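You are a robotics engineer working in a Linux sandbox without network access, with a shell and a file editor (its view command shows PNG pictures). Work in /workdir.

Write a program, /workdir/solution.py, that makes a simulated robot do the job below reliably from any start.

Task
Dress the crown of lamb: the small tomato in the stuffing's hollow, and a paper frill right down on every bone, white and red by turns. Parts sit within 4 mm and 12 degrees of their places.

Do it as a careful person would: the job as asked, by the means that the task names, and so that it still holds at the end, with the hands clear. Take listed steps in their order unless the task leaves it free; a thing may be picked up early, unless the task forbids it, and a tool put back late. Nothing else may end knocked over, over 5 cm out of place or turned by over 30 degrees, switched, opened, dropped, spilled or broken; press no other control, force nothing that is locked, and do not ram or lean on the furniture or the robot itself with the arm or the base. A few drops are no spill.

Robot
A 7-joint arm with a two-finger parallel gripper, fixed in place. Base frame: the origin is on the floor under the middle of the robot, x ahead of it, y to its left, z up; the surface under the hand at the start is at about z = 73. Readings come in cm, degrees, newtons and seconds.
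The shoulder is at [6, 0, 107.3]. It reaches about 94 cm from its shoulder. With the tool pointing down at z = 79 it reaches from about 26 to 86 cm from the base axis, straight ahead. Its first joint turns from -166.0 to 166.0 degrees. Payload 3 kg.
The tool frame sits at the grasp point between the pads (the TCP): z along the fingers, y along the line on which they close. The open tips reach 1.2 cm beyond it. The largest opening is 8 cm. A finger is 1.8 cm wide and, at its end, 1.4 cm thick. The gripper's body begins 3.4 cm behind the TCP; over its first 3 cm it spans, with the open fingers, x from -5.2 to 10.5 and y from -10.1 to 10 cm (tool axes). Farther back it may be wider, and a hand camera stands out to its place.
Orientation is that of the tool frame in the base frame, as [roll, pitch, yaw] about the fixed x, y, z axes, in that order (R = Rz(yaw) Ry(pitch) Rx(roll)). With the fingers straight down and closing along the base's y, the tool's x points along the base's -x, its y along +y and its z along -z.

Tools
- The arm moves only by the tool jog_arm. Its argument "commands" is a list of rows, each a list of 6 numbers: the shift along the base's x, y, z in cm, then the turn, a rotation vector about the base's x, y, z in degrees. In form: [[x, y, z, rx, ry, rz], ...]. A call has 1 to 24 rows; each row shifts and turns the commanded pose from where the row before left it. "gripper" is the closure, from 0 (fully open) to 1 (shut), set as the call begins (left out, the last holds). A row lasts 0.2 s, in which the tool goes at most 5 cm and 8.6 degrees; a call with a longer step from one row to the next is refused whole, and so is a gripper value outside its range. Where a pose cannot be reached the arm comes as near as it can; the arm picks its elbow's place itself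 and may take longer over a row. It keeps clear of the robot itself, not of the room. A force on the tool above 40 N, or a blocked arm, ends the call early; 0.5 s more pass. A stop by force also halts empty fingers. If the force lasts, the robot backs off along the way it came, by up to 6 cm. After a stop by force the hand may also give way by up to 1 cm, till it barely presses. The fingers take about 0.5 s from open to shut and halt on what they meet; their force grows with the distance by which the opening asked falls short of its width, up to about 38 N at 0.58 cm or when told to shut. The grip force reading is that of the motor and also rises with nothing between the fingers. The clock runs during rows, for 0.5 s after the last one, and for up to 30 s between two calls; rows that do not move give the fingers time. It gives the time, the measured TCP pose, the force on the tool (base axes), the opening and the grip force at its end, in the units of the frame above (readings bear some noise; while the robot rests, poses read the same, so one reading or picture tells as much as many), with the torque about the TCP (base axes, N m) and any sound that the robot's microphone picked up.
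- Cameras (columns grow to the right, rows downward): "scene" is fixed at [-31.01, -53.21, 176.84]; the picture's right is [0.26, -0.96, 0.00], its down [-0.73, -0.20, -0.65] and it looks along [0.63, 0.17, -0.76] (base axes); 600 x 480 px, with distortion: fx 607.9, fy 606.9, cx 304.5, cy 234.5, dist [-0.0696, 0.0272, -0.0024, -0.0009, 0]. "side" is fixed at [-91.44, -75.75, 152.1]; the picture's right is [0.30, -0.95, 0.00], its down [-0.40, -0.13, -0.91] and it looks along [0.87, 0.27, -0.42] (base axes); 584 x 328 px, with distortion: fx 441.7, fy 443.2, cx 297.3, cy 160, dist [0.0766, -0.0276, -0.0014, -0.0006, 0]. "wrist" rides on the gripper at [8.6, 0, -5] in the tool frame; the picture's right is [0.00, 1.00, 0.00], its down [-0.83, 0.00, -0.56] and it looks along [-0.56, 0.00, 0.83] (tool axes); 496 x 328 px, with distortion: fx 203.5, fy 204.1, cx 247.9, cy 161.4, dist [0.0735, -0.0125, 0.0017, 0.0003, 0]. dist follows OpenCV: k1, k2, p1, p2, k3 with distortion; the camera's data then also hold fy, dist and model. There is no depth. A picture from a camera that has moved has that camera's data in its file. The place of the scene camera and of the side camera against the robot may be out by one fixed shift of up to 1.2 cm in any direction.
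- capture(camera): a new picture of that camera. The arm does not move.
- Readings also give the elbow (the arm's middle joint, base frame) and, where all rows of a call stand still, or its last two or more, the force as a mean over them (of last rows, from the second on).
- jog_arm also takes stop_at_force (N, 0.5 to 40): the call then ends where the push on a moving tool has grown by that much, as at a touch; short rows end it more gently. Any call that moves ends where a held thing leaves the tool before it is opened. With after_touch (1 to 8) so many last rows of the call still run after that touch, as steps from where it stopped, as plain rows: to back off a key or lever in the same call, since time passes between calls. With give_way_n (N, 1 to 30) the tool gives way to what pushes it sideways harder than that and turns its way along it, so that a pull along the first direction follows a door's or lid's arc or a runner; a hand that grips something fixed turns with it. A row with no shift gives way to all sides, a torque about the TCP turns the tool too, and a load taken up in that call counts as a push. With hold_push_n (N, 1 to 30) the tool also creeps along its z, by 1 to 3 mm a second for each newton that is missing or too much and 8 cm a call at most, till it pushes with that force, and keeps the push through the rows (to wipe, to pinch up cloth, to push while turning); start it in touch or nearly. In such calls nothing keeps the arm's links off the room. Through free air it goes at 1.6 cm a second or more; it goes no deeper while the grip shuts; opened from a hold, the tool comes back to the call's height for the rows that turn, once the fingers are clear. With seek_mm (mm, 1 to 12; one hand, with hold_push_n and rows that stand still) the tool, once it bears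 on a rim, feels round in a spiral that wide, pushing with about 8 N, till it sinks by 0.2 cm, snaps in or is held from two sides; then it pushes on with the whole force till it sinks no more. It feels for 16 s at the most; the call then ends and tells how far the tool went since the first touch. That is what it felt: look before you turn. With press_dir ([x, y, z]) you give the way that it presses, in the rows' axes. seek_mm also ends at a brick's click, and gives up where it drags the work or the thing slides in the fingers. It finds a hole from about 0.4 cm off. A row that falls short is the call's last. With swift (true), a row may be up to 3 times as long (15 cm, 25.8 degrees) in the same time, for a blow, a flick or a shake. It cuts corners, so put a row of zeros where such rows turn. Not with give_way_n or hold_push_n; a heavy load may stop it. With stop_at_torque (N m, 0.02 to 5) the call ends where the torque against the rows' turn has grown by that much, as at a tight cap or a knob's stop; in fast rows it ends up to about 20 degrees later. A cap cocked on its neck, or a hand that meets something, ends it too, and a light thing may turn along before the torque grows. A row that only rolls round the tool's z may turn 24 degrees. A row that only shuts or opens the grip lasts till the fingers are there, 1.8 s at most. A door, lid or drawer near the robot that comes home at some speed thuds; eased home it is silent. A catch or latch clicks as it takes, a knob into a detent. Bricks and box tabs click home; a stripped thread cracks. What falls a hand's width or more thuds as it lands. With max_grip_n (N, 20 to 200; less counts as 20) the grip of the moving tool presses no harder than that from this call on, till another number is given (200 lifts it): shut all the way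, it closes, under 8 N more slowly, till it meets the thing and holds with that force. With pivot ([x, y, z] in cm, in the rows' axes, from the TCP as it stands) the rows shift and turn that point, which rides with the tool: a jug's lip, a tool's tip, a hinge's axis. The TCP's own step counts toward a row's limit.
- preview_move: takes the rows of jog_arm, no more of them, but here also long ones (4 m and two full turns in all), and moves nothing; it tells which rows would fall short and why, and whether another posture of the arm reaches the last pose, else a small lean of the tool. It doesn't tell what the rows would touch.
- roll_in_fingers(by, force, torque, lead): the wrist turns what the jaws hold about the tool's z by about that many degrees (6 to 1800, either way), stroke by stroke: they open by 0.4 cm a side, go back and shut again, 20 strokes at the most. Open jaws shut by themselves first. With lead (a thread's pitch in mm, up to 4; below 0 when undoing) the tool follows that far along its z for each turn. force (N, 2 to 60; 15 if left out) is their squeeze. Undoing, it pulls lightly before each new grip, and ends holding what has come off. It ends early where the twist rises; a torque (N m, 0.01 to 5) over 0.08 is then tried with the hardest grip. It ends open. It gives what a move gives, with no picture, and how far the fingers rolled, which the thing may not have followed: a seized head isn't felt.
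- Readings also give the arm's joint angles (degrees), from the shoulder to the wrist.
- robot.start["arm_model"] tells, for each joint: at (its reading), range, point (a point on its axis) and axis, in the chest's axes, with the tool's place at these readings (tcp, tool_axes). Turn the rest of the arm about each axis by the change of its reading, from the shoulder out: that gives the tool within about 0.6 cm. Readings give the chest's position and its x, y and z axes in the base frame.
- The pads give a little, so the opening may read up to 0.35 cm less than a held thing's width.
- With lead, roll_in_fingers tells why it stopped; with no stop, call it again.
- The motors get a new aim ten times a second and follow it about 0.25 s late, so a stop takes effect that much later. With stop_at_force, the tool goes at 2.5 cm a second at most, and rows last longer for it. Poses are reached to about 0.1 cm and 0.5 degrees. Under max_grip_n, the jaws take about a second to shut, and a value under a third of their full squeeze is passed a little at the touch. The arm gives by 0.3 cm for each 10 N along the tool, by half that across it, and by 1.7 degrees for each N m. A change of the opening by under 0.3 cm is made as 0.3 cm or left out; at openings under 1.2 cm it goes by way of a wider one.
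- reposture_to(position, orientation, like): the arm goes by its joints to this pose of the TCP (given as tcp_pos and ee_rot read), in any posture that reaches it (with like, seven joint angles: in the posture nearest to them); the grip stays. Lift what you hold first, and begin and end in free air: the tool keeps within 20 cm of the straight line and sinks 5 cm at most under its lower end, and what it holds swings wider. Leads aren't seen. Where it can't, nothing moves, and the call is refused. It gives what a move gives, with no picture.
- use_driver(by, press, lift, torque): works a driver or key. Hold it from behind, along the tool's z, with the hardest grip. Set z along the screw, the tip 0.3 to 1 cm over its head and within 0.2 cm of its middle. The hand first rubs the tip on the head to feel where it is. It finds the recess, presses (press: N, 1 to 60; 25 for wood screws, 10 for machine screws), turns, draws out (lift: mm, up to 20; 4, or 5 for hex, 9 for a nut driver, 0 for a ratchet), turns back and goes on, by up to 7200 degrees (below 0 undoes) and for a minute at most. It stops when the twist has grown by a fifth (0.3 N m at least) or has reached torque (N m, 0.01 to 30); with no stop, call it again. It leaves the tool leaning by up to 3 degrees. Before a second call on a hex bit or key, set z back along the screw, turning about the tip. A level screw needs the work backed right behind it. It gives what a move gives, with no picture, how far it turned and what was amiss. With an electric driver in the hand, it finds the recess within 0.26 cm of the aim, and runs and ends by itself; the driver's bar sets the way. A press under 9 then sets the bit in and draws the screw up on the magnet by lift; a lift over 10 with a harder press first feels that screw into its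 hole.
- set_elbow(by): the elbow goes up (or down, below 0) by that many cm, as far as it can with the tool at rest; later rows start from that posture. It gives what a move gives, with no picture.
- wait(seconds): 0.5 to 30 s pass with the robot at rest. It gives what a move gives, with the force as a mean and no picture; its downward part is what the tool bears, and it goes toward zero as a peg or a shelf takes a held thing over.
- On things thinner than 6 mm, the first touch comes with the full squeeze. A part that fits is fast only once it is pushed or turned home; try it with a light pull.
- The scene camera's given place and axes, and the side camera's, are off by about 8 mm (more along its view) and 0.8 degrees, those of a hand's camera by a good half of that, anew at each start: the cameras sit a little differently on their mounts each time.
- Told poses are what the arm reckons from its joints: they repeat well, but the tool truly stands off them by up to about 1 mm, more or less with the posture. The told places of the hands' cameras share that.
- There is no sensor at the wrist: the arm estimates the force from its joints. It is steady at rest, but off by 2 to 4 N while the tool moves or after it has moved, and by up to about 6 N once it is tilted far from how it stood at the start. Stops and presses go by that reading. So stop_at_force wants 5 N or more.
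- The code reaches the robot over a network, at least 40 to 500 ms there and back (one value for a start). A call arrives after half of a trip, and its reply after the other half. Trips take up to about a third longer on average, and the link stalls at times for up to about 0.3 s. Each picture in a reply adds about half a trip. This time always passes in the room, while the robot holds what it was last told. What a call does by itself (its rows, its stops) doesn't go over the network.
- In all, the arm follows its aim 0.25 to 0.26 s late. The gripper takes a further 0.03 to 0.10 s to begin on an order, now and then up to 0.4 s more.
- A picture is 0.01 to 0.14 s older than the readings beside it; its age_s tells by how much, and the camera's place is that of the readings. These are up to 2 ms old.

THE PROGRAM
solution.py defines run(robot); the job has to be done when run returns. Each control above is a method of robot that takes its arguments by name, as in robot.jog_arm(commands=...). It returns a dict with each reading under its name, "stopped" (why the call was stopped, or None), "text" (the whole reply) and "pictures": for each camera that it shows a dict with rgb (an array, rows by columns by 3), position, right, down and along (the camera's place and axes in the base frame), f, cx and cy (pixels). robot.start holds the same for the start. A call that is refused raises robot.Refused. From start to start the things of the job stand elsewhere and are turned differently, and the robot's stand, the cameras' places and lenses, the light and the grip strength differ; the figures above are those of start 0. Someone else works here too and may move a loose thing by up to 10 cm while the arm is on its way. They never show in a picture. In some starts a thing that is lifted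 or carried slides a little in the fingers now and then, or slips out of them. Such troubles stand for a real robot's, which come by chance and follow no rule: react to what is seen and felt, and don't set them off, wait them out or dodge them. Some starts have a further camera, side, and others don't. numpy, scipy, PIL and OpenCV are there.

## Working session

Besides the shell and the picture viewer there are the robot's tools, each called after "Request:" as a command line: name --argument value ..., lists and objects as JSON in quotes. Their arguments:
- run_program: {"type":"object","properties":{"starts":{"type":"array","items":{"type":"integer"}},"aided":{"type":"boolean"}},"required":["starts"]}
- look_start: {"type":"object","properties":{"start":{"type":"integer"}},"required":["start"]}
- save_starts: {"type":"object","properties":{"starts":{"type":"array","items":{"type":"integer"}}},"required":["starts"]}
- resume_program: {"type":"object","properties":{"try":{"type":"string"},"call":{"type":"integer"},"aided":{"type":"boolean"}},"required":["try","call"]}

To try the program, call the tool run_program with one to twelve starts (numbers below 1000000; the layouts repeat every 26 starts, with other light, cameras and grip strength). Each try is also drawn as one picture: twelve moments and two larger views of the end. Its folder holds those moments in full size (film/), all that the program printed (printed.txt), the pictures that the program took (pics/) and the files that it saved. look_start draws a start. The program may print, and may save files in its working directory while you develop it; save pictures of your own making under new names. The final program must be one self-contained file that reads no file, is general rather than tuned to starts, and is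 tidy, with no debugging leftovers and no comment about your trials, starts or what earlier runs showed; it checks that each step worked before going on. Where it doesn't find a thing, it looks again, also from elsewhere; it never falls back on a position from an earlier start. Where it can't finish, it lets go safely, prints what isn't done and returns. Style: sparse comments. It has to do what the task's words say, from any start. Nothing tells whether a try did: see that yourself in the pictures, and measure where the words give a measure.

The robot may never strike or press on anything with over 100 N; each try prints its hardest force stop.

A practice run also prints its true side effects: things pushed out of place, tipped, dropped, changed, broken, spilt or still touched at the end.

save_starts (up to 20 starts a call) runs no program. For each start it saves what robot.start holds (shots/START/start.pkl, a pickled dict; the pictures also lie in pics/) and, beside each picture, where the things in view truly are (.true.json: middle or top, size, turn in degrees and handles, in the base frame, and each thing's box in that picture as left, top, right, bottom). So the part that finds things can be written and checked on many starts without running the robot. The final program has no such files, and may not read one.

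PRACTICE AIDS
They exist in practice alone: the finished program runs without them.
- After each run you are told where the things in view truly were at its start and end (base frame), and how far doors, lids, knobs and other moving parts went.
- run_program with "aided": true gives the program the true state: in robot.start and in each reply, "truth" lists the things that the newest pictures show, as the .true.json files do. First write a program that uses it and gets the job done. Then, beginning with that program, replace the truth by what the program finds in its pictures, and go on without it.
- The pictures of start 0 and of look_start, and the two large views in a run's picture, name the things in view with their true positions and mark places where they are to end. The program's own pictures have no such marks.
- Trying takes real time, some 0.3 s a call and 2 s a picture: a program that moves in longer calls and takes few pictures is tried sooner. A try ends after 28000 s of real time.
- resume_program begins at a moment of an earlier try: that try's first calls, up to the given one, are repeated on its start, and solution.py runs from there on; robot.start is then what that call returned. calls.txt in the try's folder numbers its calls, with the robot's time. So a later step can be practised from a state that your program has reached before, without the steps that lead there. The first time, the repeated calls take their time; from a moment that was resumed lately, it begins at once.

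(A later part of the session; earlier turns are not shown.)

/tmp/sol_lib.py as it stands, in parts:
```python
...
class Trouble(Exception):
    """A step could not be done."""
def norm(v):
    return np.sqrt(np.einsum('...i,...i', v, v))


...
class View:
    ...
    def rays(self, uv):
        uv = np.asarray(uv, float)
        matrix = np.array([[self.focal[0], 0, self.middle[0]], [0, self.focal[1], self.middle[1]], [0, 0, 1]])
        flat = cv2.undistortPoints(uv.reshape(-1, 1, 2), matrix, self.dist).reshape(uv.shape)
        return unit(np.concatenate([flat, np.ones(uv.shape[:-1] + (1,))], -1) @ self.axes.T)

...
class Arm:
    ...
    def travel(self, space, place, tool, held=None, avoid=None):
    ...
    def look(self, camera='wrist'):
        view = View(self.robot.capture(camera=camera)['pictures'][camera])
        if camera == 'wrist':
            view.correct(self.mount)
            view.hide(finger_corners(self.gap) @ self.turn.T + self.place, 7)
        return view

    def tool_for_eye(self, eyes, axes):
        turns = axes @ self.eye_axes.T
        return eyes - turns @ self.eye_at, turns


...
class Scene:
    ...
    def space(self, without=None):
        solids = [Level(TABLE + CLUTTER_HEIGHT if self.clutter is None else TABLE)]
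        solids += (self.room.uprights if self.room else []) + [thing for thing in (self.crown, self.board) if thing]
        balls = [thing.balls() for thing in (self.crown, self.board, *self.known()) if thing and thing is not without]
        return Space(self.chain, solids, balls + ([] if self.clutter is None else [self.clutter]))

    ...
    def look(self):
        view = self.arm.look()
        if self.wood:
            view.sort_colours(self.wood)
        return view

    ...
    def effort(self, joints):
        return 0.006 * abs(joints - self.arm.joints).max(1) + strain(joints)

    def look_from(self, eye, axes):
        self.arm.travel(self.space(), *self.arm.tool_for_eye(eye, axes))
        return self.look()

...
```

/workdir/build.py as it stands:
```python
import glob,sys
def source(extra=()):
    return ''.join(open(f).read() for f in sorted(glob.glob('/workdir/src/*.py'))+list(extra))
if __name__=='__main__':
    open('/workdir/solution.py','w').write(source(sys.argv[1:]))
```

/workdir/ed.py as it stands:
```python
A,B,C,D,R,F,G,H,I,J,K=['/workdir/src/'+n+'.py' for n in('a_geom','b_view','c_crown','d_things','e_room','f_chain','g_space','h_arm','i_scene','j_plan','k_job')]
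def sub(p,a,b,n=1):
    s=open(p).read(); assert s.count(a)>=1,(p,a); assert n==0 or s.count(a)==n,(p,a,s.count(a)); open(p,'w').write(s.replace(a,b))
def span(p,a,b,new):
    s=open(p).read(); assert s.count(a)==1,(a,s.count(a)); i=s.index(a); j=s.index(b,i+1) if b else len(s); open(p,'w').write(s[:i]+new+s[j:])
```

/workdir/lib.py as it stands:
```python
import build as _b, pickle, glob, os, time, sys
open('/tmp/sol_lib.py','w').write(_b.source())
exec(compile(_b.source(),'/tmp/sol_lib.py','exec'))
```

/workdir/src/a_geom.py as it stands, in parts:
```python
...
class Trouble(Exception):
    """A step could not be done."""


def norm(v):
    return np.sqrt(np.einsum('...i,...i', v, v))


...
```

```bash
cd /workdir && cat src/g_space.py src/h_arm.py src/i_scene.py
```

```text
def box_distance(points, boxes):
    """Signed distance from each point to the nearest of the boxes."""
    beyond = np.maximum(boxes[:, 0] - points[:, None], points[:, None] - boxes[:, 1])
    return (norm(np.maximum(beyond, 0)) + np.minimum(beyond.max(-1), 0)).min(1)


class Space:
    """Solids and balls that the hand and the arm have to keep clear of."""
    FAR = 5.0

    def __init__(self, chain, solids, balls=()):
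        self.chain, self.solids = chain, solids
        column = chain.shoulder * [1, 1, 0] + np.outer(np.arange(76.0, 116, 8), UP), np.full(5, 12.0)
        self.centres, self.radii = (np.concatenate(part) for part in zip(column, *balls))
        ends = corners(HAND_BOXES)
        self.hand_points = np.concatenate([ends.reshape(-1, 3)] + [ends[:2].reshape(-1, 3) * [1, share, 1]
                                                                   for share in (0.15, 0.45, 0.75)])

    def from_solids(self, points):
        return np.min([solid.distance(points) for solid in self.solids], 0)

    def hand_room(self, places, turns, gaps, held=None):
        """For each pose the clearance of the fingers, and that of the hand with what it holds."""
        gaps = np.broadcast_to(gaps, len(places))
        if len(places) > 400:
            halves = zip(*(np.array_split(part, 2) for part in (places, turns, gaps)))
            return np.concatenate([self.hand_room(*half, held) for half in halves], 1)
        boxes = HAND_BOXES if held is None else np.concatenate([HAND_BOXES, [held]])
        points = self.hand_points if held is None else np.concatenate([self.hand_points, corners(held)])
        shut = finger_corners(0)[[0, 3, 4, 7]].reshape(-1, 3)
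        tips = shut + gaps[:, None, None] / 2 * np.outer(np.repeat([1, -1], 16), [0, 1, 0])
        back = np.swapaxes(turns, 1, 2)
        fingers = np.minimum(self.from_solids(places[:, None] + tips @ back).min(1), self.FAR)
        hand = np.minimum(self.from_solids(places[:, None] + points @ back).min(1), self.FAR)
        outside = np.maximum(np.maximum(places.min(0) - self.centres, self.centres - places.max(0)), 0)
        near = norm(outside) - self.radii < 23
        local, radii = (self.centres[near] - places[:, None]) @ turns, self.radii[near]
        close = (abs(local - [2.9, 0, -5.5]) < np.add.outer(radii + self.FAR, [8.2, 10.5, 10.5])).all(-1)
        pose, ball = np.nonzero(close)
        local = local[close]
        np.minimum.at(hand, pose, box_distance(local, boxes) - radii[ball])
        local[:, 1] = abs(local[:, 1]) - gaps[pose] / 2
        close = norm(local) - radii[ball] < 8
        np.minimum.at(fingers, pose[close], box_distance(local[close], FINGER_BOXES) - radii[ball[close]])
        return fingers, hand

    def arm_room(self, joints):
        centres, radii = self.chain.balls(joints)
        apart = cdist(centres.reshape(-1, 3), self.centres[5:]) - self.radii[5:]
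        from_balls = apart.min(1, initial=99).reshape(len(joints), -1)
        return (np.minimum(self.from_solids(centres), from_balls) - radii).min(1)

    def room(self, joints, gap, held=None):
        places, turns, _, _ = self.chain.forward(joints)
        return np.minimum(np.minimum(*self.hand_room(places, turns, gap, held)), self.arm_room(joints))

    def between(self, start, end, step=2.0):
        """Postures from one to another, so close that no part of the hand goes much over a step."""
        places, turns, _, _ = self.chain.forward(np.linspace(start, end, 9))
        way = norm(np.diff(places, axis=0)) + 0.22 * norm(turn_between(turns[:-1], turns[1:]))
        return np.linspace(start, end, int(8 * way.max() / step) + 2)

    def routes(self, ends, centre):
        """Ways from one posture to another: the direct one, some that rise, and some that go round a centre."""
        places, turns, _, _ = self.chain.forward(ends)
        inward = unit((self.chain.shoulder - places) * [1, 1, 0])
        yield ends
        for pull, height in grid([0, 8, 18], TABLE + np.array([12, 17, 22, 27, 33, 40])):
            rise = np.outer(np.maximum(height - places[:, 2], 2), UP)
            above, reached = self.chain.inverse(places + rise + pull * inward, turns, ends)
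            if reached.all():
                yield [ends[0], *above, ends[1]]
        if centre is None:
            return
        line, (first, last) = np.linspace(*ends, 7), bearing(places - centre)
        sweep = wrap(last - first)
        for sweep, least, rise in grid([sweep, sweep - np.copysign(360, sweep)], [15, 11.5], [0, 4]):
            radii = np.maximum(np.linspace(*norm((places - centre)[:, :2]), 7), least)
            arc = centre + radii[:, None] * level(np.linspace(first, first + sweep, 7))
            arc[:, 2] = places[:, 2].max() + rise
            joints, reached = self.chain.inverse(arc, self.chain.forward(line)[1], line)
            if reached.all():
                yield [ends[0], *joints, ends[1]]

    def route(self, start, goal, gap, held=None, centre=None):
        """Postures that lead from start to goal through free air and, if it can be done, not over the centre."""
        ends, free = np.array([start, goal]), []
        places, end_room = self.chain.forward(ends)[0], self.room(ends, gap, held)
        for stops in self.routes(ends, centre):
            path = np.concatenate([self.between(a, b) for a, b in zip(stops, stops[1:])])
            passed = self.chain.forward(path)[0]
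            apart = np.inf if centre is None else norm((passed - centre)[:, :2])
            crosses = np.min(apart) < min(9.8, np.take(apart, [0, -1], mode='wrap').min() - 0.4)
            wanted = np.minimum((end_room - 0.25 + 0.12 * norm(passed[:, None] - places)).min(1), 2.0)
            if not (crosses and free) and (self.room(path, gap, held) >= wanted).all():
                if not crosses:
                    return stops
                free.append(stops)
        if not free:
            raise Trouble('no free way leads there')
        return free[0]


class Arm:
    """The robot's controls, with its last readings."""

    def __init__(self, robot):
        self.robot, self.chain = robot, Chain(robot.start)
        self.read(robot.start)
        view = View(robot.start['pictures']['wrist'])
        self.eye_at, self.eye_axes = (view.at - self.place) @ self.turn, self.turn.T @ view.axes
        self.mount = np.zeros(6)

    def read(self, reply):
        self.place = np.array(reply['tcp_pos'], float)
        self.turn = Rotation.from_euler('xyz', reply['ee_rot'], degrees=True).as_matrix()
        self.joints, self.gap = np.array(reply['joint angles'], float), reply['finger_gap']
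        self.stopped, self.force = bool(reply.get('stopped')), reply['grasp_force']
        self.holding = self.force > 0.7

    def posture(self):
        return self.chain.inverse(self.place[None], self.turn[None])[0][0]

    def follow(self, places, turns, **options):
        """Go through the poses, one to a row; False if the arm was stopped."""
        places, turns = np.concatenate([[self.place], places]), np.concatenate([[self.turn], turns])
        rows = np.hstack([np.diff(places, axis=0), turn_between(turns[:-1], turns[1:])]).tolist()
        for first in range(0, len(rows), 24):
            self.read(self.robot.jog_arm(commands=rows[first:first + 24], **options))
            if self.stopped:
                return False
        return True

    def straight(self, place, tool=None, step=2.0, **options):
        swing = turn_between(self.turn, self.turn if tool is None else tool)
        count = int(max(norm(place - self.place) / step, norm(swing) / min(4 * step, 6))) + 1
        shares = np.arange(1, count + 1)[:, None] / count
        return self.follow(self.place + shares * (place - self.place), turn(shares * swing) @ self.turn, **options)

    def settle(self, place, tool):
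        for _ in range(2):
            if norm(place - self.place) > 0.06 or norm(turn_between(self.turn, tool)) > 0.35:
                self.straight(place, tool)
        if norm(place - self.place) > 0.3 or norm(turn_between(self.turn, tool)) > 1.5:
            raise Trouble('the arm did not reach its place')

    def travel(self, space, place, tool, held=None, avoid=None):
        goal, reached = self.chain.inverse(place[None], tool[None])
        if not reached[0]:
            raise Trouble('a place is out of reach')
        self.centre_elbow(space, held)
        stops = space.route(self.posture(), goal[0], self.gap, held, avoid)
        legs = [space.between(a, b, 0.5) for a, b in zip(stops, stops[1:])]
        places, turns, _, _ = self.chain.forward(np.concatenate(legs))
        keep = spaced(places, turns)
        places[-1], turns[-1] = place, tool
        if not self.follow(places[keep], turns[keep]) or norm(place - self.place) > 2:
            raise Trouble('the arm was stopped on its way')
        self.centre_elbow(space, held)

    def centre_elbow(self, space, held):
        """Bring the arm back to the posture that the clearances were reckoned for."""
        postures = np.array([self.joints, self.posture()])
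        actual, wanted = self.chain.balls(postures)[0]
        if norm(actual - wanted).max() < 5 and abs(self.joints[2]) < 40:
            return
        room = space.room(np.linspace(*postures, 12), self.gap, held)
        if room.min() > 1.5:
            angles = Rotation.from_matrix(self.turn).as_euler('xyz', degrees=True)
            try:
                self.read(self.robot.reposture_to(position=self.place.tolist(), orientation=angles.tolist(),
                                                  like=postures[1].tolist()))
            except self.robot.Refused:
                pass

    def grip(self, gap):
        self.read(self.robot.jog_arm(commands=[[0.0] * 6], gripper=float(np.clip(1 - gap / 8, 0, 1))))

    def squeeze(self, gaps, force):
        """Close to one opening after the other till the grip has this force; small changes go by way of a wider one."""
        for gap in gaps:
            if self.gap < gap + 0.35:
                self.grip(gap + 0.75)
            self.grip(gap)
            if self.force >= force:
                return

    def look(self, camera='wrist'):
        view = View(self.robot.capture(camera=camera)['pictures'][camera])
        if camera == 'wrist':
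            view.correct(self.mount)
            view.hide(finger_corners(self.gap) @ self.turn.T + self.place, 7)
        return view

    def tool_for_eye(self, eyes, axes):
        turns = axes @ self.eye_axes.T
        return eyes - turns @ self.eye_at, turns


def spaced(places, turns):
    """Indices of poses that lie at most one row's step apart."""
    keep, last = [], 0
    for index in range(1, len(places) - 1):
        pause = norm(places[index + 1] - places[index]) < 1e-6
        if pause or norm(places[index + 1] - places[last]) > 4 or norm(turn_between(turns[last], turns[index + 1])) > 7.5:
            keep += [index] * (1 + pause)
            last = index
    return keep + [len(places) - 1] * 2


class Scene:
    """What is known of the table, and the looking that keeps it up to date."""

    def __init__(self, arm):
        self.arm, self.chain = arm, arm.chain
        self.crown = self.room = self.board = self.wood = self.clutter = self.tomato = None
        self.loose, self.seated, self.play = [], {}, 0.2

    def known(self):
        return [thing for thing in (self.tomato, *self.seated.values(), *self.loose) if thing]

    def space(self, without=None):
        solids = [Level(TABLE + CLUTTER_HEIGHT if self.clutter is None else TABLE)]
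        solids += (self.room.uprights if self.room else []) + [thing for thing in (self.crown, self.board) if thing]
        balls = [thing.balls() for thing in (self.crown, self.board, *self.known()) if thing and thing is not without]
        return Space(self.chain, solids, balls + ([] if self.clutter is None else [self.clutter]))

    def wanted(self, colour):
        """How many things of a colour are not yet in place."""
        if colour == 'tomato':
            return int(self.tomato is None)
        return 6 - sum(frill.colour == colour for frill in self.seated.values())

    def lying(self, colour):
        return [thing for thing in self.loose if thing.colour == colour]

    def missing(self, colour):
        return self.wanted(colour) > len(self.lying(colour))

    def undone(self):
        parts = ['the tomato is not in the hollow'] * self.wanted('tomato')
        parts += [f'{12 - len(self.seated)} of the bones have no frill right down'] * (len(self.seated) < 12)
        turns = {(bone + (frill.colour == 'red')) % 2 for bone, frill in self.seated.items()}
        return parts + ['the colours do not go by turns'] * (len(turns) > 1)

    def look(self):
        view = self.arm.look()
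        if self.wood:
            view.sort_colours(self.wood)
        return view

    def spot_crown(self):
        """Rough place of the crown; the hand is turned aside for another look if need be."""
        arm = self.arm
        views = [View(picture) for picture in arm.robot.start['pictures'].values()]
        place, tool = arm.place, arm.turn
        for swing in (-15, 15, -30, None):
            spot, score = max(map(spot_crown, views), key=lambda found: found[1])
            if score > 0.5:
                return spot
            if swing is not None:
                arm.travel(self.space(), turn(swing * UP) @ place + 8 * UP, turn(swing * UP) @ tool)
                views = [arm.look('scene'), arm.look()]
        raise Trouble('the crown was not found')

    def find_crown(self):
        """Look at the crown from all round: where it stands, and what is on it."""
        arm, known = self.arm, self.crown
        spot = known.platter if known else self.spot_crown()
        heading = bearing(spot - self.chain.shoulder)
        arm.travel(self.space(), spot + 32 * UP, frame(-UP, -level(heading)))
        views = [self.look()]
        spot, _ = find_platter(views, spot, 12 if known else 8)
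        for extra in (0, 35):
            for yaw, lean in ((-90, 0.15), (-20, -0.2), (20, 0.15), (90, 0.15), (165, 0.0)):
                ahead = level(heading + yaw + extra)
                arm.travel(self.space(), spot + 24 * UP, frame(lean * ahead - UP, -ahead))
                views.append(self.look())
            spot, _ = find_platter(views, spot, 3)
            crown, mount, share = fit_crown(views, spot, arm.mount, 100 if known else 1.5)
            note('crown', crown.values.round(2), mount.round(2), round(share, 2))
            if share > 0.55:
                break
        if share < 0.45:
            raise Trouble('the bones were not found')
        if not known or cdist(crown.tips, known.tips).min(1).max() > 0.2:
            self.crown = crown
        if not known:
            arm.mount, self.wood = mount, wood_warmth(views, crown)
            for view in views:
                view.sort_colours(self.wood)
            self.room = Room(views, crown, self.chain.shoulder)
        self.read_crown(views)
        return views

    def read_crown(self, views):
        """Note the frills on the bones and the tomato in the hollow; what sits askew counts as loose."""
        crown, self.seated, self.tomato = self.crown, {}, None
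        self.loose = [thing for thing in self.loose if thing.middle[2] < TABLE + 8]
        for bone in np.flatnonzero(dressed_bones(views, crown)):
            redness = np.median([filled(crown.frill(bone, 'red'), view) for view in views])
            frill = crown.frill(bone, 'red' if redness > 0 else 'white')
            seen, share = measured(frill, views, crown, None)
            note(' ok seat', bone, frill.colour, red=redness, share=share, up=(seen.head - frill.head) @ frill.axis, off=norm(seen.head - frill.head))
            if share > 0.4 and (seen.head - frill.head) @ frill.axis > 0.4:
                self.loose.append(frill.put(seen.head, frill.axis))
            else:
                self.seated[bone] = frill
        tomato, share = measured(Tomato(crown.hollow), views, crown, None)
        note(' ok tomato', share=share, off=tomato.middle - crown.hollow)
        if share > 0.45 and norm((tomato.middle - crown.hollow)[:2]) < (0.38 if self.seated else self.play):
            self.tomato = tomato
        elif share > 0.45:
            self.loose.append(tomato)
            self.play = min(self.play + 0.06, 0.38)

    def stations(self, targets, distance, elevations):
        """Reachable and free poses from which the hand's camera looks at one of the targets."""
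        index, azimuth, elevation, roll = grid(np.arange(len(targets)), np.arange(0.0, 360, 45), elevations,
                                               np.arange(0.0, 360, 45)).T
        back = np.cos(np.radians(elevation))[:, None] * level(azimuth) + np.outer(np.sin(np.radians(elevation)), UP)
        eyes, axes = targets[index.astype(int)] + distance * back, frame(-back, level(roll))
        places, turns = self.arm.tool_for_eye(eyes, axes)
        good = np.flatnonzero(turns[:, 2, 2] < -0.65)
        joints, reached = self.chain.inverse(places[good], turns[good])
        usable = reached & (strain(joints) < 1) & (self.space().room(joints, self.arm.gap) > 2)
        return eyes[good[usable]], axes[good[usable]], joints[usable]

    def effort(self, joints):
        return 0.006 * abs(joints - self.arm.joints).max(1) + strain(joints)

    def look_from(self, eye, axes):
        self.arm.travel(self.space(), *self.arm.tool_for_eye(eye, axes))
        return self.look()

    def look_beside(self, view):
        """Two more pictures, from a step to the side and a step up or down in the picture."""
        arm, space, others = self.arm, self.space(), []
        place, tool = arm.place, arm.turn
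        for side in unit(view.axes.T[:2] * [1, 1, 0]):
            places = place + np.outer([2.5, -2.5], side)
            joints, reached = self.chain.inverse(places, np.array([tool, tool]), arm.joints)
            arm.straight(places[np.argmax(np.minimum(space.room(joints, arm.gap), 3) + 3 * reached - strain(joints))])
            others.append(self.look())
        return others

    def covers(self, eye, axes, points):
        """Whether a camera at this pose would show each point well."""
        local = (points - eye) @ axes
        x, y = (local[:, :2] / np.maximum(local[:, 2:], 0.1)).T
        inside = (abs(x) < 0.9) & (y > -0.6) & ((y < 0.15) | ((y < 0.6) & (abs(x) < 0.15)))
        return inside & (unit(eye - points)[:, 2] > 0.75) & ~self.crown.hides(eye, points)

    def table_spots(self, step):
        """Places on the table, within the arm's reach, at which a thing may lie."""
        span = np.arange(-46, 46.1, step)
        spots = self.crown.platter + grid(span, span, [0.0])
        radius = norm(spots - self.crown.platter)
        open_table = ndi.binary_dilation(self.room.bare, iterations=6)
        good = (radius > 9) & ((radius < 15) | (radius < 48) & self.room.look_up(open_table, spots))
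        good &= norm((spots - self.chain.shoulder)[:, :2]) < 93
        for upright in self.room.uprights:
            good &= upright.distance(spots) > 0
        return spots[good]

    def tour(self):
        """Pictures of the table, each from where most is to be seen that the earlier ones left out."""
        cells = self.table_spots(3) + 3 * UP
        need = np.exp(-norm(cells - self.crown.middle) / 40)
        eyes, axes, joints = self.stations(self.table_spots(11.5), 32, [68.0, 86.0])
        cover = np.array([self.covers(eye, tool, cells) for eye, tool in zip(eyes, axes)]).reshape(-1, len(cells))
        unused = np.ones(len(eyes), bool)
        while unused.any():
            best = np.argmax(np.where(unused, cover @ need / need.sum() - 0.05 * self.effort(joints), -9))
            need, unused = need * np.where(cover[best], 0.3, 1), unused & (norm(eyes - eyes[best]) > 8)
            yield self.look_from(eyes[best], axes[best])

    def find_loose(self, crown_views):
        """Find the things that are not yet in place, and what else stands about."""
        mains, others, points, examined = [], [], np.zeros((0, 3)), []
        self.arm.grip(8)
        for view in self.tour():
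            beside = self.look_beside(view)
            mains, others = mains + [view], others + beside
            points = np.concatenate([points, raised_points(view, beside)])
            if len(mains) == 8:
                self.loose = [thing for thing in self.loose if thing.middle[2] > TABLE + 8]
            elif len(mains) not in (12, 16):
                continue
            self.board = find_board(mains, self.crown)
            guesses = self.take_stock(mains, mains + others, self.table_candidates(points))
            guesses += self.take_stock(crown_views, crown_views, self.crown_candidates())
            self.map_clutter(mains + others, points)
            for guess, _ in sorted(guesses, key=lambda pair: -pair[1]):
                fresh = len(examined) < len(mains) and all(norm(guess.head - head) > 2 for head in examined)
                if fresh and self.missing(guess.colour) and not overlap(guess, self.known()):
                    examined.append(guess.head)
                    self.examine(guess)
            self.map_clutter(mains + others, points)
            if len(mains) == 16 or not any(map(self.missing, COLOURS)):
                return

    def table_candidates(self, points):
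        return snapped((snapped(points, 1.0)[:, None] + grid(*[np.arange(-1, 1.1, 0.5)] * 3)).reshape(-1, 3), 0.5)

    def crown_candidates(self):
        span = np.arange(-13, 13.1, 0.5)
        return self.crown.middle + grid(span, span, np.concatenate([np.arange(1.5, 5, 0.5), np.arange(9.5, 16, 0.5)]))

    def open_spots(self, spots):
        """Those of the spots at which the middle of a loose thing could be."""
        crown, height = self.crown, spots[:, 2] - TABLE
        spots = spots[(height > 0.9) & ((height < 6.5) | (height < 16) & (norm((spots - crown.middle)[:, :2]) < 9))]
        for solid in (crown, *self.room.uprights):
            spots = spots[solid.distance(spots) > 0.3]
        for thing in (crown, *self.known()):
            spots = spots[away_from(spots, *thing.balls()) > 0.6]
        return spots

    def take_stock(self, mains, views, spots):
        """Note the things that the views leave no doubt of, and give the doubtful ones with their support."""
        guesses = []
        for colour in filter(self.missing, COLOURS):
            for thing, share in find_things(colour, mains, views, self.crown, self.board, self.open_spots(spots)):
                if thing.sure and self.missing(colour) and not overlap(thing, self.known()):
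                    self.loose.append(thing)
                else:
                    guesses.append((thing, share))
                share > 0.4 and not thing.sure and note('  guess', colour, thing.middle.round(1), thing.axis.round(2), share=share)
        return guesses

    def examine(self, guess):
        """Look at a doubtful thing from near by and from three sides, and note it if it is one."""
        for distance in (19, 24, 30):
            eyes, axes, joints = self.stations(guess.middle[None], distance, [55.0, 68.0, 82.0])
            free = np.array([not self.crown.hides(eye, guess.inside()).any() for eye in eyes], bool)
            rays = unit(eyes - guess.middle)
            if free.any() and (rays[free] @ rays[free].T).min() < 0.85:
                break
        else:
            return False
        views, apart = [], np.where(free, 0.6, -9)
        for _ in range(3):
            best = np.argmax(apart + 0.3 * rays[:, 2] - 0.15 * self.effort(joints))
            views.append(self.look_from(eyes[best], axes[best]))
            apart = np.minimum(apart, norm(rays - rays[best]))
        spots = self.open_spots(guess.head + grid(*[np.arange(-3.2, 3.3, 0.4)] * 3))
        for thing, share in find_things(guess.colour, views, views, self.crown, self.board, spots)[:1]:
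            note('  examined', thing.colour, thing.middle.round(1), thing.axis.round(2), round(share, 2))
            if share > 0.35 and not overlap(thing, self.known()):
                self.loose.append(thing)
                return True
        return False

    def map_clutter(self, views, points):
        """Columns of balls under the raised points that no known thing accounts for."""
        crown = self.crown
        points = points[(norm((points - crown.platter)[:, :2]) > PLATTER_RADIUS + 1.5) & (points[:, 2] > TABLE + 0.8)]
        for thing in self.loose:
            points = points[away_from(points, *thing.balls()) > 1.8]
        for solid in filter(None, [self.board, *self.room.uprights]):
            points = points[solid.distance(points) > 2.8]
        wooden = seen = 0
        for view in views:
            uv = view.project(points)
            shown = view.shows(uv) & ~crown.hides(view.at, points)
            wooden, seen = wooden + shown * sample(view.wood, uv), seen + shown
        points = points[(wooden < 0.6 * seen) | (points[:, 2] < TABLE + 2.2)]
        points = points[cKDTree(points).query_ball_point(points, 1.5, return_length=True) > 15]
        columns = snapped((snapped(points, 1.4)[:, None] - np.outer(np.arange(0, 21, 1.4), UP)).reshape(-1, 3), 1.4)
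        columns = columns[columns[:, 2] > TABLE]
        self.clutter = columns, np.full(len(columns), 0.9)

    def free_spots(self, count):
        """Places on bare wood, in easy reach and well clear of everything, to put a thing down."""
        space, spots = self.space(), self.table_spots(2)
        spots = spots[self.room.look_up(ndi.binary_erosion(self.room.bare, iterations=8), spots)]
        clear = away_from(spots + 2 * UP, space.centres, space.radii)
        if self.board:
            clear = np.minimum(clear, self.board.distance(spots))
        score = np.minimum(clear, 11) + 0.3 * np.minimum(space.from_solids(spots + 24 * UP), 24)
        score -= 0.25 * abs(norm((spots - self.chain.shoulder)[:, :2]) - 54)
        chosen, free = [], clear > 5
        while free.any() and len(chosen) < count:
            chosen.append(spots[np.argmax(np.where(free, score, -np.inf))])
            free &= norm(spots - chosen[-1]) > 12
        return chosen
```

```bash
cd /workdir && cat src/j_plan.py src/k_job.py dev/log.py rep.py rl.py
```

```text
class Grip:
    """A way to hold a thing: its axes and the place of its head in the tool frame, and the openings of the fingers."""

    def __init__(self, axes, head, shut, taking, leaving, cost):
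        self.axes, self.head, self.cost = axes, head, cost
        self.shut, self.taking, self.leaving = shut, taking, leaving

    def held(self, thing, place, tool):
        """The thing as it sits in a hand at this pose."""
        return thing.put(place + tool @ self.head, tool @ self.axes[:, 2])

    def box(self, thing):
        centres, radii = self.held(thing, np.zeros(3), np.eye(3)).balls()
        return np.array([(centres - radii[:, None]).min(0), (centres + radii[:, None]).max(0)])


def side_grip(angle, beyond, below_head, shut, taking, leaving, cost):
    """Pads on two sides, with the fingers at an angle to the thing's axis and the thing beyond the pads' middle."""
    axis = turn([0, -angle, 0]) @ -UP
    return Grip(frame(axis, [0, 1, 0]), beyond * UP + below_head * axis, shut, taking, leaving,
                cost + 0.2 * (angle / 45) ** 2)


def skew_grip(axes, beyond):
    """A frill pinched aslant, by its head or, at a great skew, from end to end; good only for moving it aside."""
    axis = axes[:, 2]
    facing, skew = np.array([0, np.copysign(1, axis[1]), 0]), abs(axis[1])
    head, width = np.array([-0.75 * skew * np.sign(axis[0]), 0, beyond]) * [-1, 1, 1], 2.6
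    if skew > 0.7:
        ends = np.array([-HEAD_AT * axis - TUBE_RADIUS * unit(facing - skew * axis), 0.95 * facing])
        head, width = beyond * UP - ends.mean(0), (ends[1] - ends[0]) @ facing
    cost = 1 + beyond + 1.5 * skew + 9 * (0.67 < skew < 0.85)
    return Grip(axes, head, width - np.array([0.25, 0.55, 0.85]), width + 0.9, width + 1.3, cost)


ANGLES = [sign * angle for angle in (10, 20, 30, 37.5, 45, 52.5, 60, 75, 90) for sign in (1, -1)]
TOMATO_GRIPS = [side_grip(angle, beyond, 0, (4.33, 4.27, 4.21, 4.15), 6.5, 5.5, 0)
                for angle in (0, -15, 15, -30, 30) for beyond in (0.5, 0.8)]
FRILL_GRIPS = [side_grip(angle, beyond, 0, (2.22, 2.12), 4.0, 3.6, beyond / 4)
               for angle in [0, *ANGLES] for beyond in (0, 0.6)]
FRILL_GRIPS += [side_grip(angle, 0.7, 2.0, (1.38, 1.3), 3.6, 3.6, 0.4) for angle in ANGLES if abs(angle) > 40]
FRILL_GRIPS += [side_grip(angle, 0.5, 2.7, (1.38, 1.3), 3.6, 3.6, -1.5) for angle in (-150, 150, -165, 165)]


def shortfall(room, ample):
    return np.maximum(1 - room / ample, 0) ** 2


def pose_costs(space, places, turns, gaps, way):
    """How tight or strained each pose is, with the straight way out of it; infinite where it cannot be had."""
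    costs = np.where(turns[:, 2, 2] < -0.4, 0.1 * (1 + turns[:, 2, 2]), np.inf)
    fingers, hand = np.full((2, len(places)), space.FAR)
    for distance in (0, 1.2, 3, LIFT):
        live = np.flatnonzero(np.isfinite(costs))
        if len(live):
            room = space.hand_room(places[live] + distance * way, turns[live], gaps[live])
            fingers[live], hand[live] = np.minimum([fingers[live], hand[live]], room)
            costs[(fingers < 0.08) | (hand < 0.25)] = np.inf
    costs += 1.5 * shortfall(fingers, 0.9) + 2 * shortfall(hand, 1.8)
    joints = np.zeros((len(places), 7))
    for distance in (0, LIFT):
        live = np.flatnonzero(np.isfinite(costs))
        if len(live):
            joints[live], reached = space.chain.inverse(places[live] + distance * way, turns[live],
                                                        joints[live] if distance else None)
            room = space.arm_room(joints[live])
            costs[live] += np.where(reached & (room > 0.5), shortfall(room, 4) + strain(joints[live]) / 2, np.inf)
    return costs


class Options:
    """For each grip the best pose of the hand that holds a thing at its place."""

    def __init__(self, space, thing, grips, way=UP, taking=True, spins=np.arange(0.0, 360, 7.5)):
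        self.thing, self.grips, self.way = thing, grips, way
        turns = frame(thing.axis, square_to(thing.axis, spins)) @ np.array([[grip.axes.T] for grip in grips])
        places = thing.head - np.einsum('gsij,gj->gsi', turns, [grip.head for grip in grips])
        gaps = np.repeat([grip.taking if taking else grip.leaving for grip in grips], len(spins))
        costs = pose_costs(space, places.reshape(-1, 3), turns.reshape(-1, 3, 3), gaps, way).reshape(len(grips), -1)
        best = np.arange(len(grips)), costs.argmin(1)
        self.costs, self.places, self.turns = costs[best] + [grip.cost / 2 for grip in grips], places[best], turns[best]


def skew_options(space, frill):
    """The dozen best ways to pinch a frill that is in a tight corner."""
    yaw, lean, tip = grid(np.arange(0.0, 360, 7.5), np.arange(-48.0, 49, 6), [0, -12, 12, -28, 28]).T
    turns = frame(-UP, level(yaw)) @ turn(np.outer(lean, [0, 1, 0])) @ turn(np.outer(tip, [1, 0, 0]))
    own = frame(frill.axis, square_to(frill.axis, 0.0))
    grips = [skew_grip(tool.T @ own, beyond) for tool in turns for beyond in (0.5, 0.8)]
    costs = Options(space, frill, grips, spins=np.zeros(1)).costs + [grip.cost / 2 for grip in grips]
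    return Options(space, frill, [grips[index] for index in np.argsort(costs)[:12]], spins=np.zeros(1))


class Move:
    """A thing taken from one place to another with one grip; the cost includes what then remains to be done."""

    def __init__(self, source, target, bone=None, remains=0.0):
        best = np.argmin(source.costs + target.costs)
        self.cost, self.grip, self.bone = source.costs[best] + target.costs[best] + remains, source.grips[best], bone
        self.thing, self.goal = source.thing, target.thing
        self.taken, self.left = ((end.places[best], end.turns[best], end.way) for end in (source, target))


def cheapest(moves):
    return min(moves, key=lambda move: move.cost)


def plan_tomato(scene):
    tomato = scene.lying('tomato')[0]
    space = scene.space(tomato)
    source = Options(space, tomato, TOMATO_GRIPS)
    return Move(source, Options(space, Tomato(scene.crown.hollow + DROP * UP), TOMATO_GRIPS, taking=False))


def open_bones(scene, colour):
    """The bare bones on which a frill of this colour would keep the colours by turns."""
    return [bone for bone in range(12) if bone not in scene.seated
            and all(((bone - other) % 2 == 0) == (frill.colour == colour) for other, frill in scene.seated.items())]


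def rests(scene, colour, count):
    """A thing as it could be put down at free places: upright, and a frill also lying in several directions."""
    spots = scene.free_spots(count)
    if colour == 'tomato':
        return [Tomato(spot + TOMATO_MIDDLE * UP) for spot in spots]
    both = [Frill(colour, spot, level(heading)).rests(TABLE) for spot in spots for heading in np.arange(0.0, 360, 60)]
    return [standing for standing, _, _ in both[::6]] + [lying for _, lying, _ in both]


def raised(thing, height=DROP):
    return thing.put(thing.head + height * UP, thing.axis)


def plan_frill(scene, colour):
    """The easiest move of the best pairing of frills and bones; a frill that suits no bone is first put down anew."""
    crown, space, frills = scene.crown, scene.space(), scene.lying(colour)
    bones = {bone: Options(space, crown.frill(bone, colour), FRILL_GRIPS, crown.axes[bone], False)
             for bone in open_bones(scene, colour)}

    def onto_bones(source):
        return [Move(source, target, bone) for bone, target in bones.items()]

    sources = [Options(scene.space(frill), frill, FRILL_GRIPS, frill.axis if frill.axis[2] > 0.9 else UP) for frill in frills]
    direct = np.array([onto_bones(source) for source in sources])
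    best = cheapest(direct[linear_sum_assignment([[min(move.cost, 5) for move in row] for row in direct])])
    if best.cost < 2.0:
        return best
    stages = []
    for rest in rests(scene, colour, 3):
        source = Options(space, rest, FRILL_GRIPS)
        onward = [Move(source, stage, None, remains) for stage, remains in stages if stage.thing.upright]
        stages.append((Options(space, raised(rest), FRILL_GRIPS), 1.5 + cheapest(onto_bones(source) + onward).cost))
    if any(frill.axis[2] < -0.7 for frill in frills):
        tipped = [(stage.thing.put(stage.thing.head, stage.thing.axis - 0.8 * UP), remains)
                  for stage, remains in stages if not stage.thing.upright]
        stages += [(Options(space, frill, FRILL_GRIPS), remains + 0.5) for frill, remains in tipped]
    moves = [*direct.ravel()] + [Move(source, stage, None, remains) for source in sources for stage, remains in stages]
    if cheapest(moves).cost > 6:
        for source in (skew_options(scene.space(frill), frill) for frill in frills):
            moves += [Move(source, Options(space, stage.thing, source.grips), None, remains) for stage, remains in stages]
    return cheapest(moves)


class Job:
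    """The moves of the job, each checked before the next."""

    def __init__(self, robot):
        self.arm = Arm(robot)
        self.scene = Scene(self.arm)
        self.move, self.moves_left, self.least_clear = None, 40, 1.02

    @contextmanager
    def visiting(self, place, tool, way):
        """Bring the hand to the way in to a pose, and draw it back out afterwards, whatever happens."""
        arm, scene = self.arm, self.scene
        load = (self.move.grip.box(self.move.thing), scene.crown.middle) if arm.holding else ()
        arm.travel(scene.space(), place + LIFT * way, tool, *load)
        try:
            yield
        finally:
            out = arm.place + (LIFT - (arm.place - place) @ way) * way
            if not arm.straight(out, tool, step=1.0):
                arm.straight(out, tool, step=1.0)

    def take(self, move):
        arm, scene, thing = self.arm, self.scene, move.thing
        place, tool, way = move.taken
        arm.grip(move.grip.taking)
        self.move = move
        with self.visiting(place, tool, way):
            view = scene.look()
            seen, share = thing.fitted([view], (0.7, 0.5, 0.35, 0.25), resting=True)
            shift = (seen.head - thing.head) * (share > 0.4)
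            note('hover', thing=thing, seen=seen, share=share, fill=filled(seen, view))
            if absent(thing, view, scene.crown) or norm(shift) > 0.9:
                raise Trouble('a thing is no longer where it was')
            if norm(shift) > 0.3:
                place = place + shift
                arm.straight(place + LIFT * way, tool)
            if not arm.straight(place, tool, step=0.5, stop_at_force=8):
                raise Trouble('the hand met something on its way down')
            arm.settle(place, tool)
            arm.squeeze(move.grip.shut, 2 if thing.colour == 'tomato' else 4)
            if not arm.holding:
                arm.grip(move.grip.taking)
                raise Trouble('the fingers closed on nothing')
            scene.loose.remove(thing)
            scene.look()
            note('gripped', move=move)
        self.check_hold()

    def check_hold(self):
        if not self.arm.holding:
            raise Trouble('a thing slipped out of the fingers')

    def check_crown(self, view):
        crown = self.scene.crown
        clear = crown.stands_out(view, [bone in self.scene.seated for bone in range(12)])
        note(' ok stands', clear=clear)
        if clear < self.least_clear:
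            self.least_clear = clear - 0.03
            raise Trouble('the crown is no longer where it was')

    def put_on_bone(self, move):
        arm, scene = self.arm, self.scene
        place, tool, way = move.left
        with self.visiting(place, tool, way):
            arm.straight(place + (SEAT_DEPTH + 1.0) * way, tool, step=1.0)
            arm.settle(place + (SEAT_DEPTH + 1.0) * way, tool)
            self.check_hold()
            view = scene.look()
            note('arrived', move=move)
            self.check_crown(view)
            if not arm.straight(place + (SEAT_DEPTH - 0.8) * way, tool, step=0.25, stop_at_force=7):
                raise Trouble('a frill missed its bone')
            scene.look()
            note('entered', move=move)
            arm.straight(place, tool, step=0.25, stop_at_force=7)
            self.check_hold()
            if (arm.place - place) @ way > 0.6:
                raise Trouble('a frill did not go down')
            arm.grip(move.grip.leaving)
        view = scene.look()
        note('left', move=move)
        if absent(move.goal, view, scene.crown):
            raise Trouble('a frill did not stay on its bone')
        scene.seated[move.bone] = move.goal

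    def put_down(self, grip, place, tool, way):
        arm = self.arm
        with self.visiting(place, tool, way):
            self.check_hold()
            self.scene.look()
            note('arrived', move=self.move)
            if arm.straight(place, tool, step=0.4, stop_at_force=7):
                arm.settle(place, tool)
            arm.grip(grip.leaving)

    def carry(self, move):
        scene = self.scene
        note('move', move=move)
        self.moves_left -= 1
        self.take(move)
        if move.bone is not None:
            return self.put_on_bone(move)
        self.put_down(move.grip, *move.left)
        if move.thing.colour == 'tomato':
            scene.tomato = move.goal
            scene.find_crown()
        elif not scene.examine(move.goal):
            raise Trouble('a frill is not where it was put')

    def free_hand(self):
        """Put down on bare table whatever the hand still holds."""
        if self.arm.holding:
            grip, space = self.move.grip, self.scene.space()
            choices = [Options(space, raised(rest, 0.4), [grip]) for rest in rests(self.scene, self.move.thing.colour, 5)]
            best = min(choices, key=lambda choice: choice.costs[0] + 0.5 * (not choice.thing.upright), default=None)
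            if best is None or not np.isfinite(best.costs[0]):
                raise Trouble('there is no place to put a thing down')
            self.put_down(grip, best.places[0], best.turns[0], UP)

    def next_move(self, colours):
        scene = self.scene
        for colour in colours:
            if self.moves_left > 0 and scene.wanted(colour) > 0 and scene.lying(colour):
                move = plan_tomato(scene) if colour == 'tomato' else plan_frill(scene, colour)
                if np.isfinite(move.cost):
                    return move
        return None

    def attempt(self, tomato_first):
        """Take stock and do all that can be done; True if the crown was found fully dressed."""
        scene = self.scene
        self.free_hand()
        views = scene.find_crown()
        if not scene.undone():
            return True
        scene.find_loose(views)
        note('surveyed', scene=scene)
        while move := self.next_move(COLOURS[:1] if tomato_first and scene.wanted('tomato') else COLOURS):
            self.carry(move)
        return False

    def work(self):
        idle, best = 0, 0
        while idle < 5:
            try:
                if self.attempt(tomato_first=idle < 3):
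                    return
            except (Trouble, self.arm.robot.Refused) as trouble:
                print(f'Looking again: {trouble}.')
                note('TROUBLE', trouble)
            placed = len(self.scene.seated) + bool(self.scene.tomato)
            idle, best = (0, placed) if placed > best else (idle + 1, best)

    def withdraw(self):
        arm = self.arm
        try:
            self.free_hand()
            arm.travel(self.scene.space(), np.append(arm.place[:2], max(arm.place[2], TABLE + 30)), arm.turn)
        except (Trouble, arm.robot.Refused) as trouble:
            print(f'While withdrawing: {trouble}.')


def run(robot):
    job = Job(robot)
    job.work()
    job.withdraw()
    undone = job.scene.undone()
    print('Not done: ' + '; '.join(undone) + '.' if undone else 'The crown is dressed.')


import pickle, time, sys
class Spy:
    def __init__(s,robot): s.r=robot; s.start=robot.start; s.Refused=robot.Refused; s.log=[]; s.last=robot.start; s.n=0; s.truth=[]; s.known={}; s.pic=0; s.t0=time.time(); s.f=open('notes.txt','w')
    def __getattr__(s,name):
        def call(**kw):
            s.n+=1
            r=getattr(s.r,name)(**kw)
            if name=='capture':
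                s.truth=r.get('truth',[]); s.pic=s.n
                s.log.append(dict(kind='pic',n=s.n,camera=kw['camera'],truth=s.truth,last={k:v for k,v in s.last.items() if k not in('pictures','truth','text')}))
            elif 'tcp_pos' in r:
                s.last=r
                if r.get('stopped') and not ('row 9' in r['stopped'] and 'force' in r['stopped']) or 'sound' in r.get('text','').lower() or 'heard' in r.get('text','').lower(): s.f.write(f"   call {s.n} {name} {str(r.get('stopped'))[:48]} at {r['tcp_pos']} {[l for l in r['text'].splitlines() if 'sound' in l.lower() or 'heard' in l.lower()]}\n")
            return r
        return call
    def save(s): pickle.dump(({k:v for k,v in s.start.items() if k!='pictures'},s.log),open('log.pkl','wb'))
def plain(v):
    if isinstance(v,(Frill,Tomato)): return dict(colour=v.colour,head=v.head,axis=v.axis)
    if isinstance(v,Move): return dict(thing=plain(v.thing),goal=plain(v.goal),bone=v.bone,grip=dict(vars(v.grip)),taken=v.taken,left=v.left,cost=v.cost)
    if isinstance(v,Scene): return dict(crown=v.crown.values,mount=v.arm.mount,wood=v.wood,loose=[plain(t) for t in v.loose],seated={b:plain(t) for b,t in v.seated.items()},tomato=v.tomato and plain(v.tomato))
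    return v
def nearest(p,name=('paper frill','small tomato')):
    T=[t for t in SPY.truth if t['name'] in name]
    return min(T,key=lambda t:norm(np.array(t['centre'])-p)) if T else None
def note(*words,**kw):
    s=SPY; L=s.last; out=[str(w) for w in words]
    R=Rotation.from_euler('xyz',L['ee_rot'],degrees=True).as_matrix(); P=np.array(L['tcp_pos'])
    s.log.append(dict(kind='note',tag=str(words[0]),pic=s.pic,**{k:plain(v) for k,v in kw.items()}))
    for k,v in kw.items():
        if isinstance(v,Move):
            g=v.grip
            if words[0]=='move':
                a=np.degrees(np.arctan2(g.axes[0,2],-g.axes[2,2])); tilt=lambda R:np.degrees(np.arccos(-R[2,2]))
                kind='skew%.0f'%np.degrees(np.arcsin(g.axes[1,2])) if len(g.shut)==3 else 'tube' if g.shut[0]<2 else 'head'
                out.append(f"{v.thing.colour} {v.thing.middle.round(1)} ax{v.thing.axis.round(2)} {kind} a{a:.0f} t{tilt(v.taken[1]):.0f}/{tilt(v.left[1]):.0f} ->{v.bone if v.bone is not None else v.goal.middle.round(1)} c{v.cost:.1f}")
            else:
                h=v.goal if words[0] in('left','checked') else g.held(v.thing,P,R); t=nearest(h.middle)
                if t: out.append(f"true-exp {((t['centre']-h.middle)@(np.eye(3) if h is v.goal else R)).round(2)} tilt {t['tilt']}/{np.degrees(np.arccos(min(h.axis[2],1))):.0f}")
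                out.append(f"gap {L['finger_gap']} f {L['grasp_force']}")
        elif isinstance(v,(Frill,Tomato)):
            t=nearest(v.middle); out.append(f"{k} {(v.middle-t['centre']).round(2) if t else v.middle.round(2)}")
        elif isinstance(v,Scene): out.append(f"loose {[len(v.lying(c)) for c in COLOURS]} wanted {[v.wanted(c) for c in COLOURS]} board {v.board is not None} clutter {len(v.clutter[0]) if v.clutter else None}")
        elif isinstance(v,(float,np.floating,np.ndarray)): out.append(f"{k} {np.round(np.float64(v),2)}")
        else: out.append(f"{k} {v}")
    s.f.write(f"{s.pic:4d} t{L['t']:.0f}/{time.time()-s.t0:.0f} "+' '.join(out)+'\n'); s.f.flush()
_run=run
def run(robot):
    global SPY
    SPY=Spy(robot)
    try: _run(SPY)
    finally: SPY.save()
import sys,re,glob
import numpy as np
for d in sorted(sum([glob.glob(f'/workdir/runs/{a}*') for a in sys.argv[1:]],[])):
    L=open(d+'/notes.txt').read().split('\n'); print('==',d.split('/')[-1],L[-2].split()[1],'moves',sum(' move ' in l for l in L))
    for l in L:
        odd=False
        m=re.search(r'true-exp \[(.*?)\] tilt (\d+)/(\d+)',l)
        if m:
            v=np.array(m.group(1).split(),float); odd=np.abs(v).max()>.27 or abs(int(m.group(2))-int(m.group(3)))>4
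            s=re.search(r'short (\S+)',l); odd|=bool(s) and abs(float(s.group(1)))>.3
        elif ' hover ' in l:
            v=np.array(re.search(r'thing \[(.*?)\]',l).group(1).split(),float); odd=np.abs(v).max()>.27
        elif ' move ' in l: odd=' head a' not in l or '->[' in l and 'tomato' not in l or float(l.split(' c')[-1])>2
        elif ' guess ' in l or 'examined' in l or ' ok ' in l: odd=False
        elif ' crown ' in l: odd=float(l.split()[-1])<.6
        elif 'surveyed' in l: odd='loose [1, 6, 6] wanted [1, 6, 6] board True' not in l
        else: odd=bool(l)
        if odd: print(l[:190])
from lib import *
import json
class Run:
    def __init__(s,name):
        s.d=glob.glob(f'/workdir/runs/{name}')[0]; s.start,s.log=pickle.load(open(s.d+'/log.pkl','rb'))
        F=sorted((f for f in glob.glob(s.d+'/pics/*.png') if '/000_' not in f),key=lambda f:int(f.split('/')[-1].split('_')[0]))
        P=[e for e in s.log if e['kind']=='pic']; assert len(P)==len(F),(len(P),len(F))
        s.pics={e['n']:dict(e,file=f) for e,f in zip(P,F)}; s.notes=[e for e in s.log if e['kind']=='note']
        sc=[e['scene'] for e in s.notes if 'scene' in e]; s.scene=sc[0]; s.crown=Crown(s.scene['crown'])
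    def pose(s,n):
        L=s.pics[n]['last']; return np.array(L['tcp_pos']),Rotation.from_euler('xyz',L['ee_rot'],degrees=True).as_matrix(),L['finger_gap']
    def view(s,n):
        e=s.pics[n]; j=json.load(open(e['file'][:-4]+'.json')); j['rgb']=cv2.imread(e['file'])[...,::-1].copy(); v=View(j)
        p,R,g=s.pose(n); v.correct(s.scene['mount']); v.hide(finger_corners(g)@R.T+p,7); v.sort_colours(s.scene['wood']); v.n=n; return v
    def img(s,n): 
        im=cv2.imread(s.pics[n]['file']); cv2.putText(im,f'{s.d[-11:]} {n}',(4,14),0,.45,(0,255,0),1); return im
    def truth(s,n,name=('paper frill','small tomato')): return [t for t in s.pics[n]['truth'] if t['name'] in name]
    def tagged(s,tag): return [e for e in s.notes if e['tag']==tag]
def gray(a,lo,hi): return cv2.cvtColor(np.clip((a-lo)/(hi-lo)*255,0,255).astype('u1'),cv2.COLOR_GRAY2BGR)
def sheet(ims,cols,f='/workdir/v/a.png',sc=1):
    ims=list(ims); h=max(i.shape[0] for i in ims); w=max(i.shape[1] for i in ims)
    ims=[np.pad(i,((0,h-i.shape[0]),(0,w-i.shape[1]),(0,0))) for i in ims]
    while len(ims)%cols: ims.append(ims[0]*0)
    cv2.imwrite(f,cv2.resize(np.vstack([np.hstack(ims[i:i+cols]) for i in range(0,len(ims),cols)]),None,fx=sc,fy=sc,interpolation=cv2.INTER_AREA if sc<1 else cv2.INTER_CUBIC))
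def thing(d): return Tomato(d['head']) if d['colour']=='tomato' else Frill(d['colour'],d['head'],d['axis'])
def runs(*pats): return [Run(d.split('/')[-1]) for p in pats for d in sorted(glob.glob(f'/workdir/runs/{p}*')) if os.path.exists(d+'/log.pkl')]
if __name__=='__main__':
    ims=[]
    for a in sys.argv[3:]:
        r,ns=a.split(':'); R=Run(r); ims+=[R.img(int(n)) for n in ns.split(',')]
    sheet(ims,int(sys.argv[1]),sc=float(sys.argv[2]))
```

```bash
cd /workdir && cat > /tmp/e1.py <<'EOF'
import sys; sys.path.insert(0,'/workdir')
from ed import *
sub(A,'''    """A step could not be done."""
''','''    """A step could not be done."""


class NoWay(Trouble):
    """The arm has not moved, because it cannot get there."""
''')
sub(G,"raise Trouble('no free way leads there')","raise NoWay('no free way leads there')")
sub(H,"raise Trouble('a place is out of reach')","raise NoWay('a place is out of reach')")
sub(I,'''    def look_from(self, eye, axes):
        self.arm.travel(self.space(), *self.arm.tool_for_eye(eye, axes))
        return self.look()
''','''    def look_from(self, eye, axes):
        """A list with the picture from this pose; empty if the arm cannot get there."""
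        try:
            self.arm.travel(self.space(), *self.arm.tool_for_eye(eye, axes))
        except NoWay:
            return []
        return [self.look()]
''')
sub(I,"            yield self.look_from(eyes[best], axes[best])","            yield from self.look_from(eyes[best], axes[best])")
sub(I,'''        for _ in range(3):
            best = np.argmax(apart + 0.3 * rays[:, 2] - 0.15 * self.effort(joints))
            views.append(self.look_from(eyes[best], axes[best]))
            apart = np.minimum(apart, norm(rays - rays[best]))
''','''        for _ in range(6):
            if len(views) < 3:
                best = np.argmax(apart + 0.3 * rays[:, 2] - 0.15 * self.effort(joints))
                views += self.look_from(eyes[best], axes[best])
                apart = np.minimum(apart, norm(rays - rays[best]))
''')
EOF
python /tmp/e1.py && python build.py dev/log.py && python -c "import solution" && du -sh runs && df -h /workdir | tail -1
```

```text
1.5G	runs
/dev/vda        252G  3.1G   79G   4% /
```

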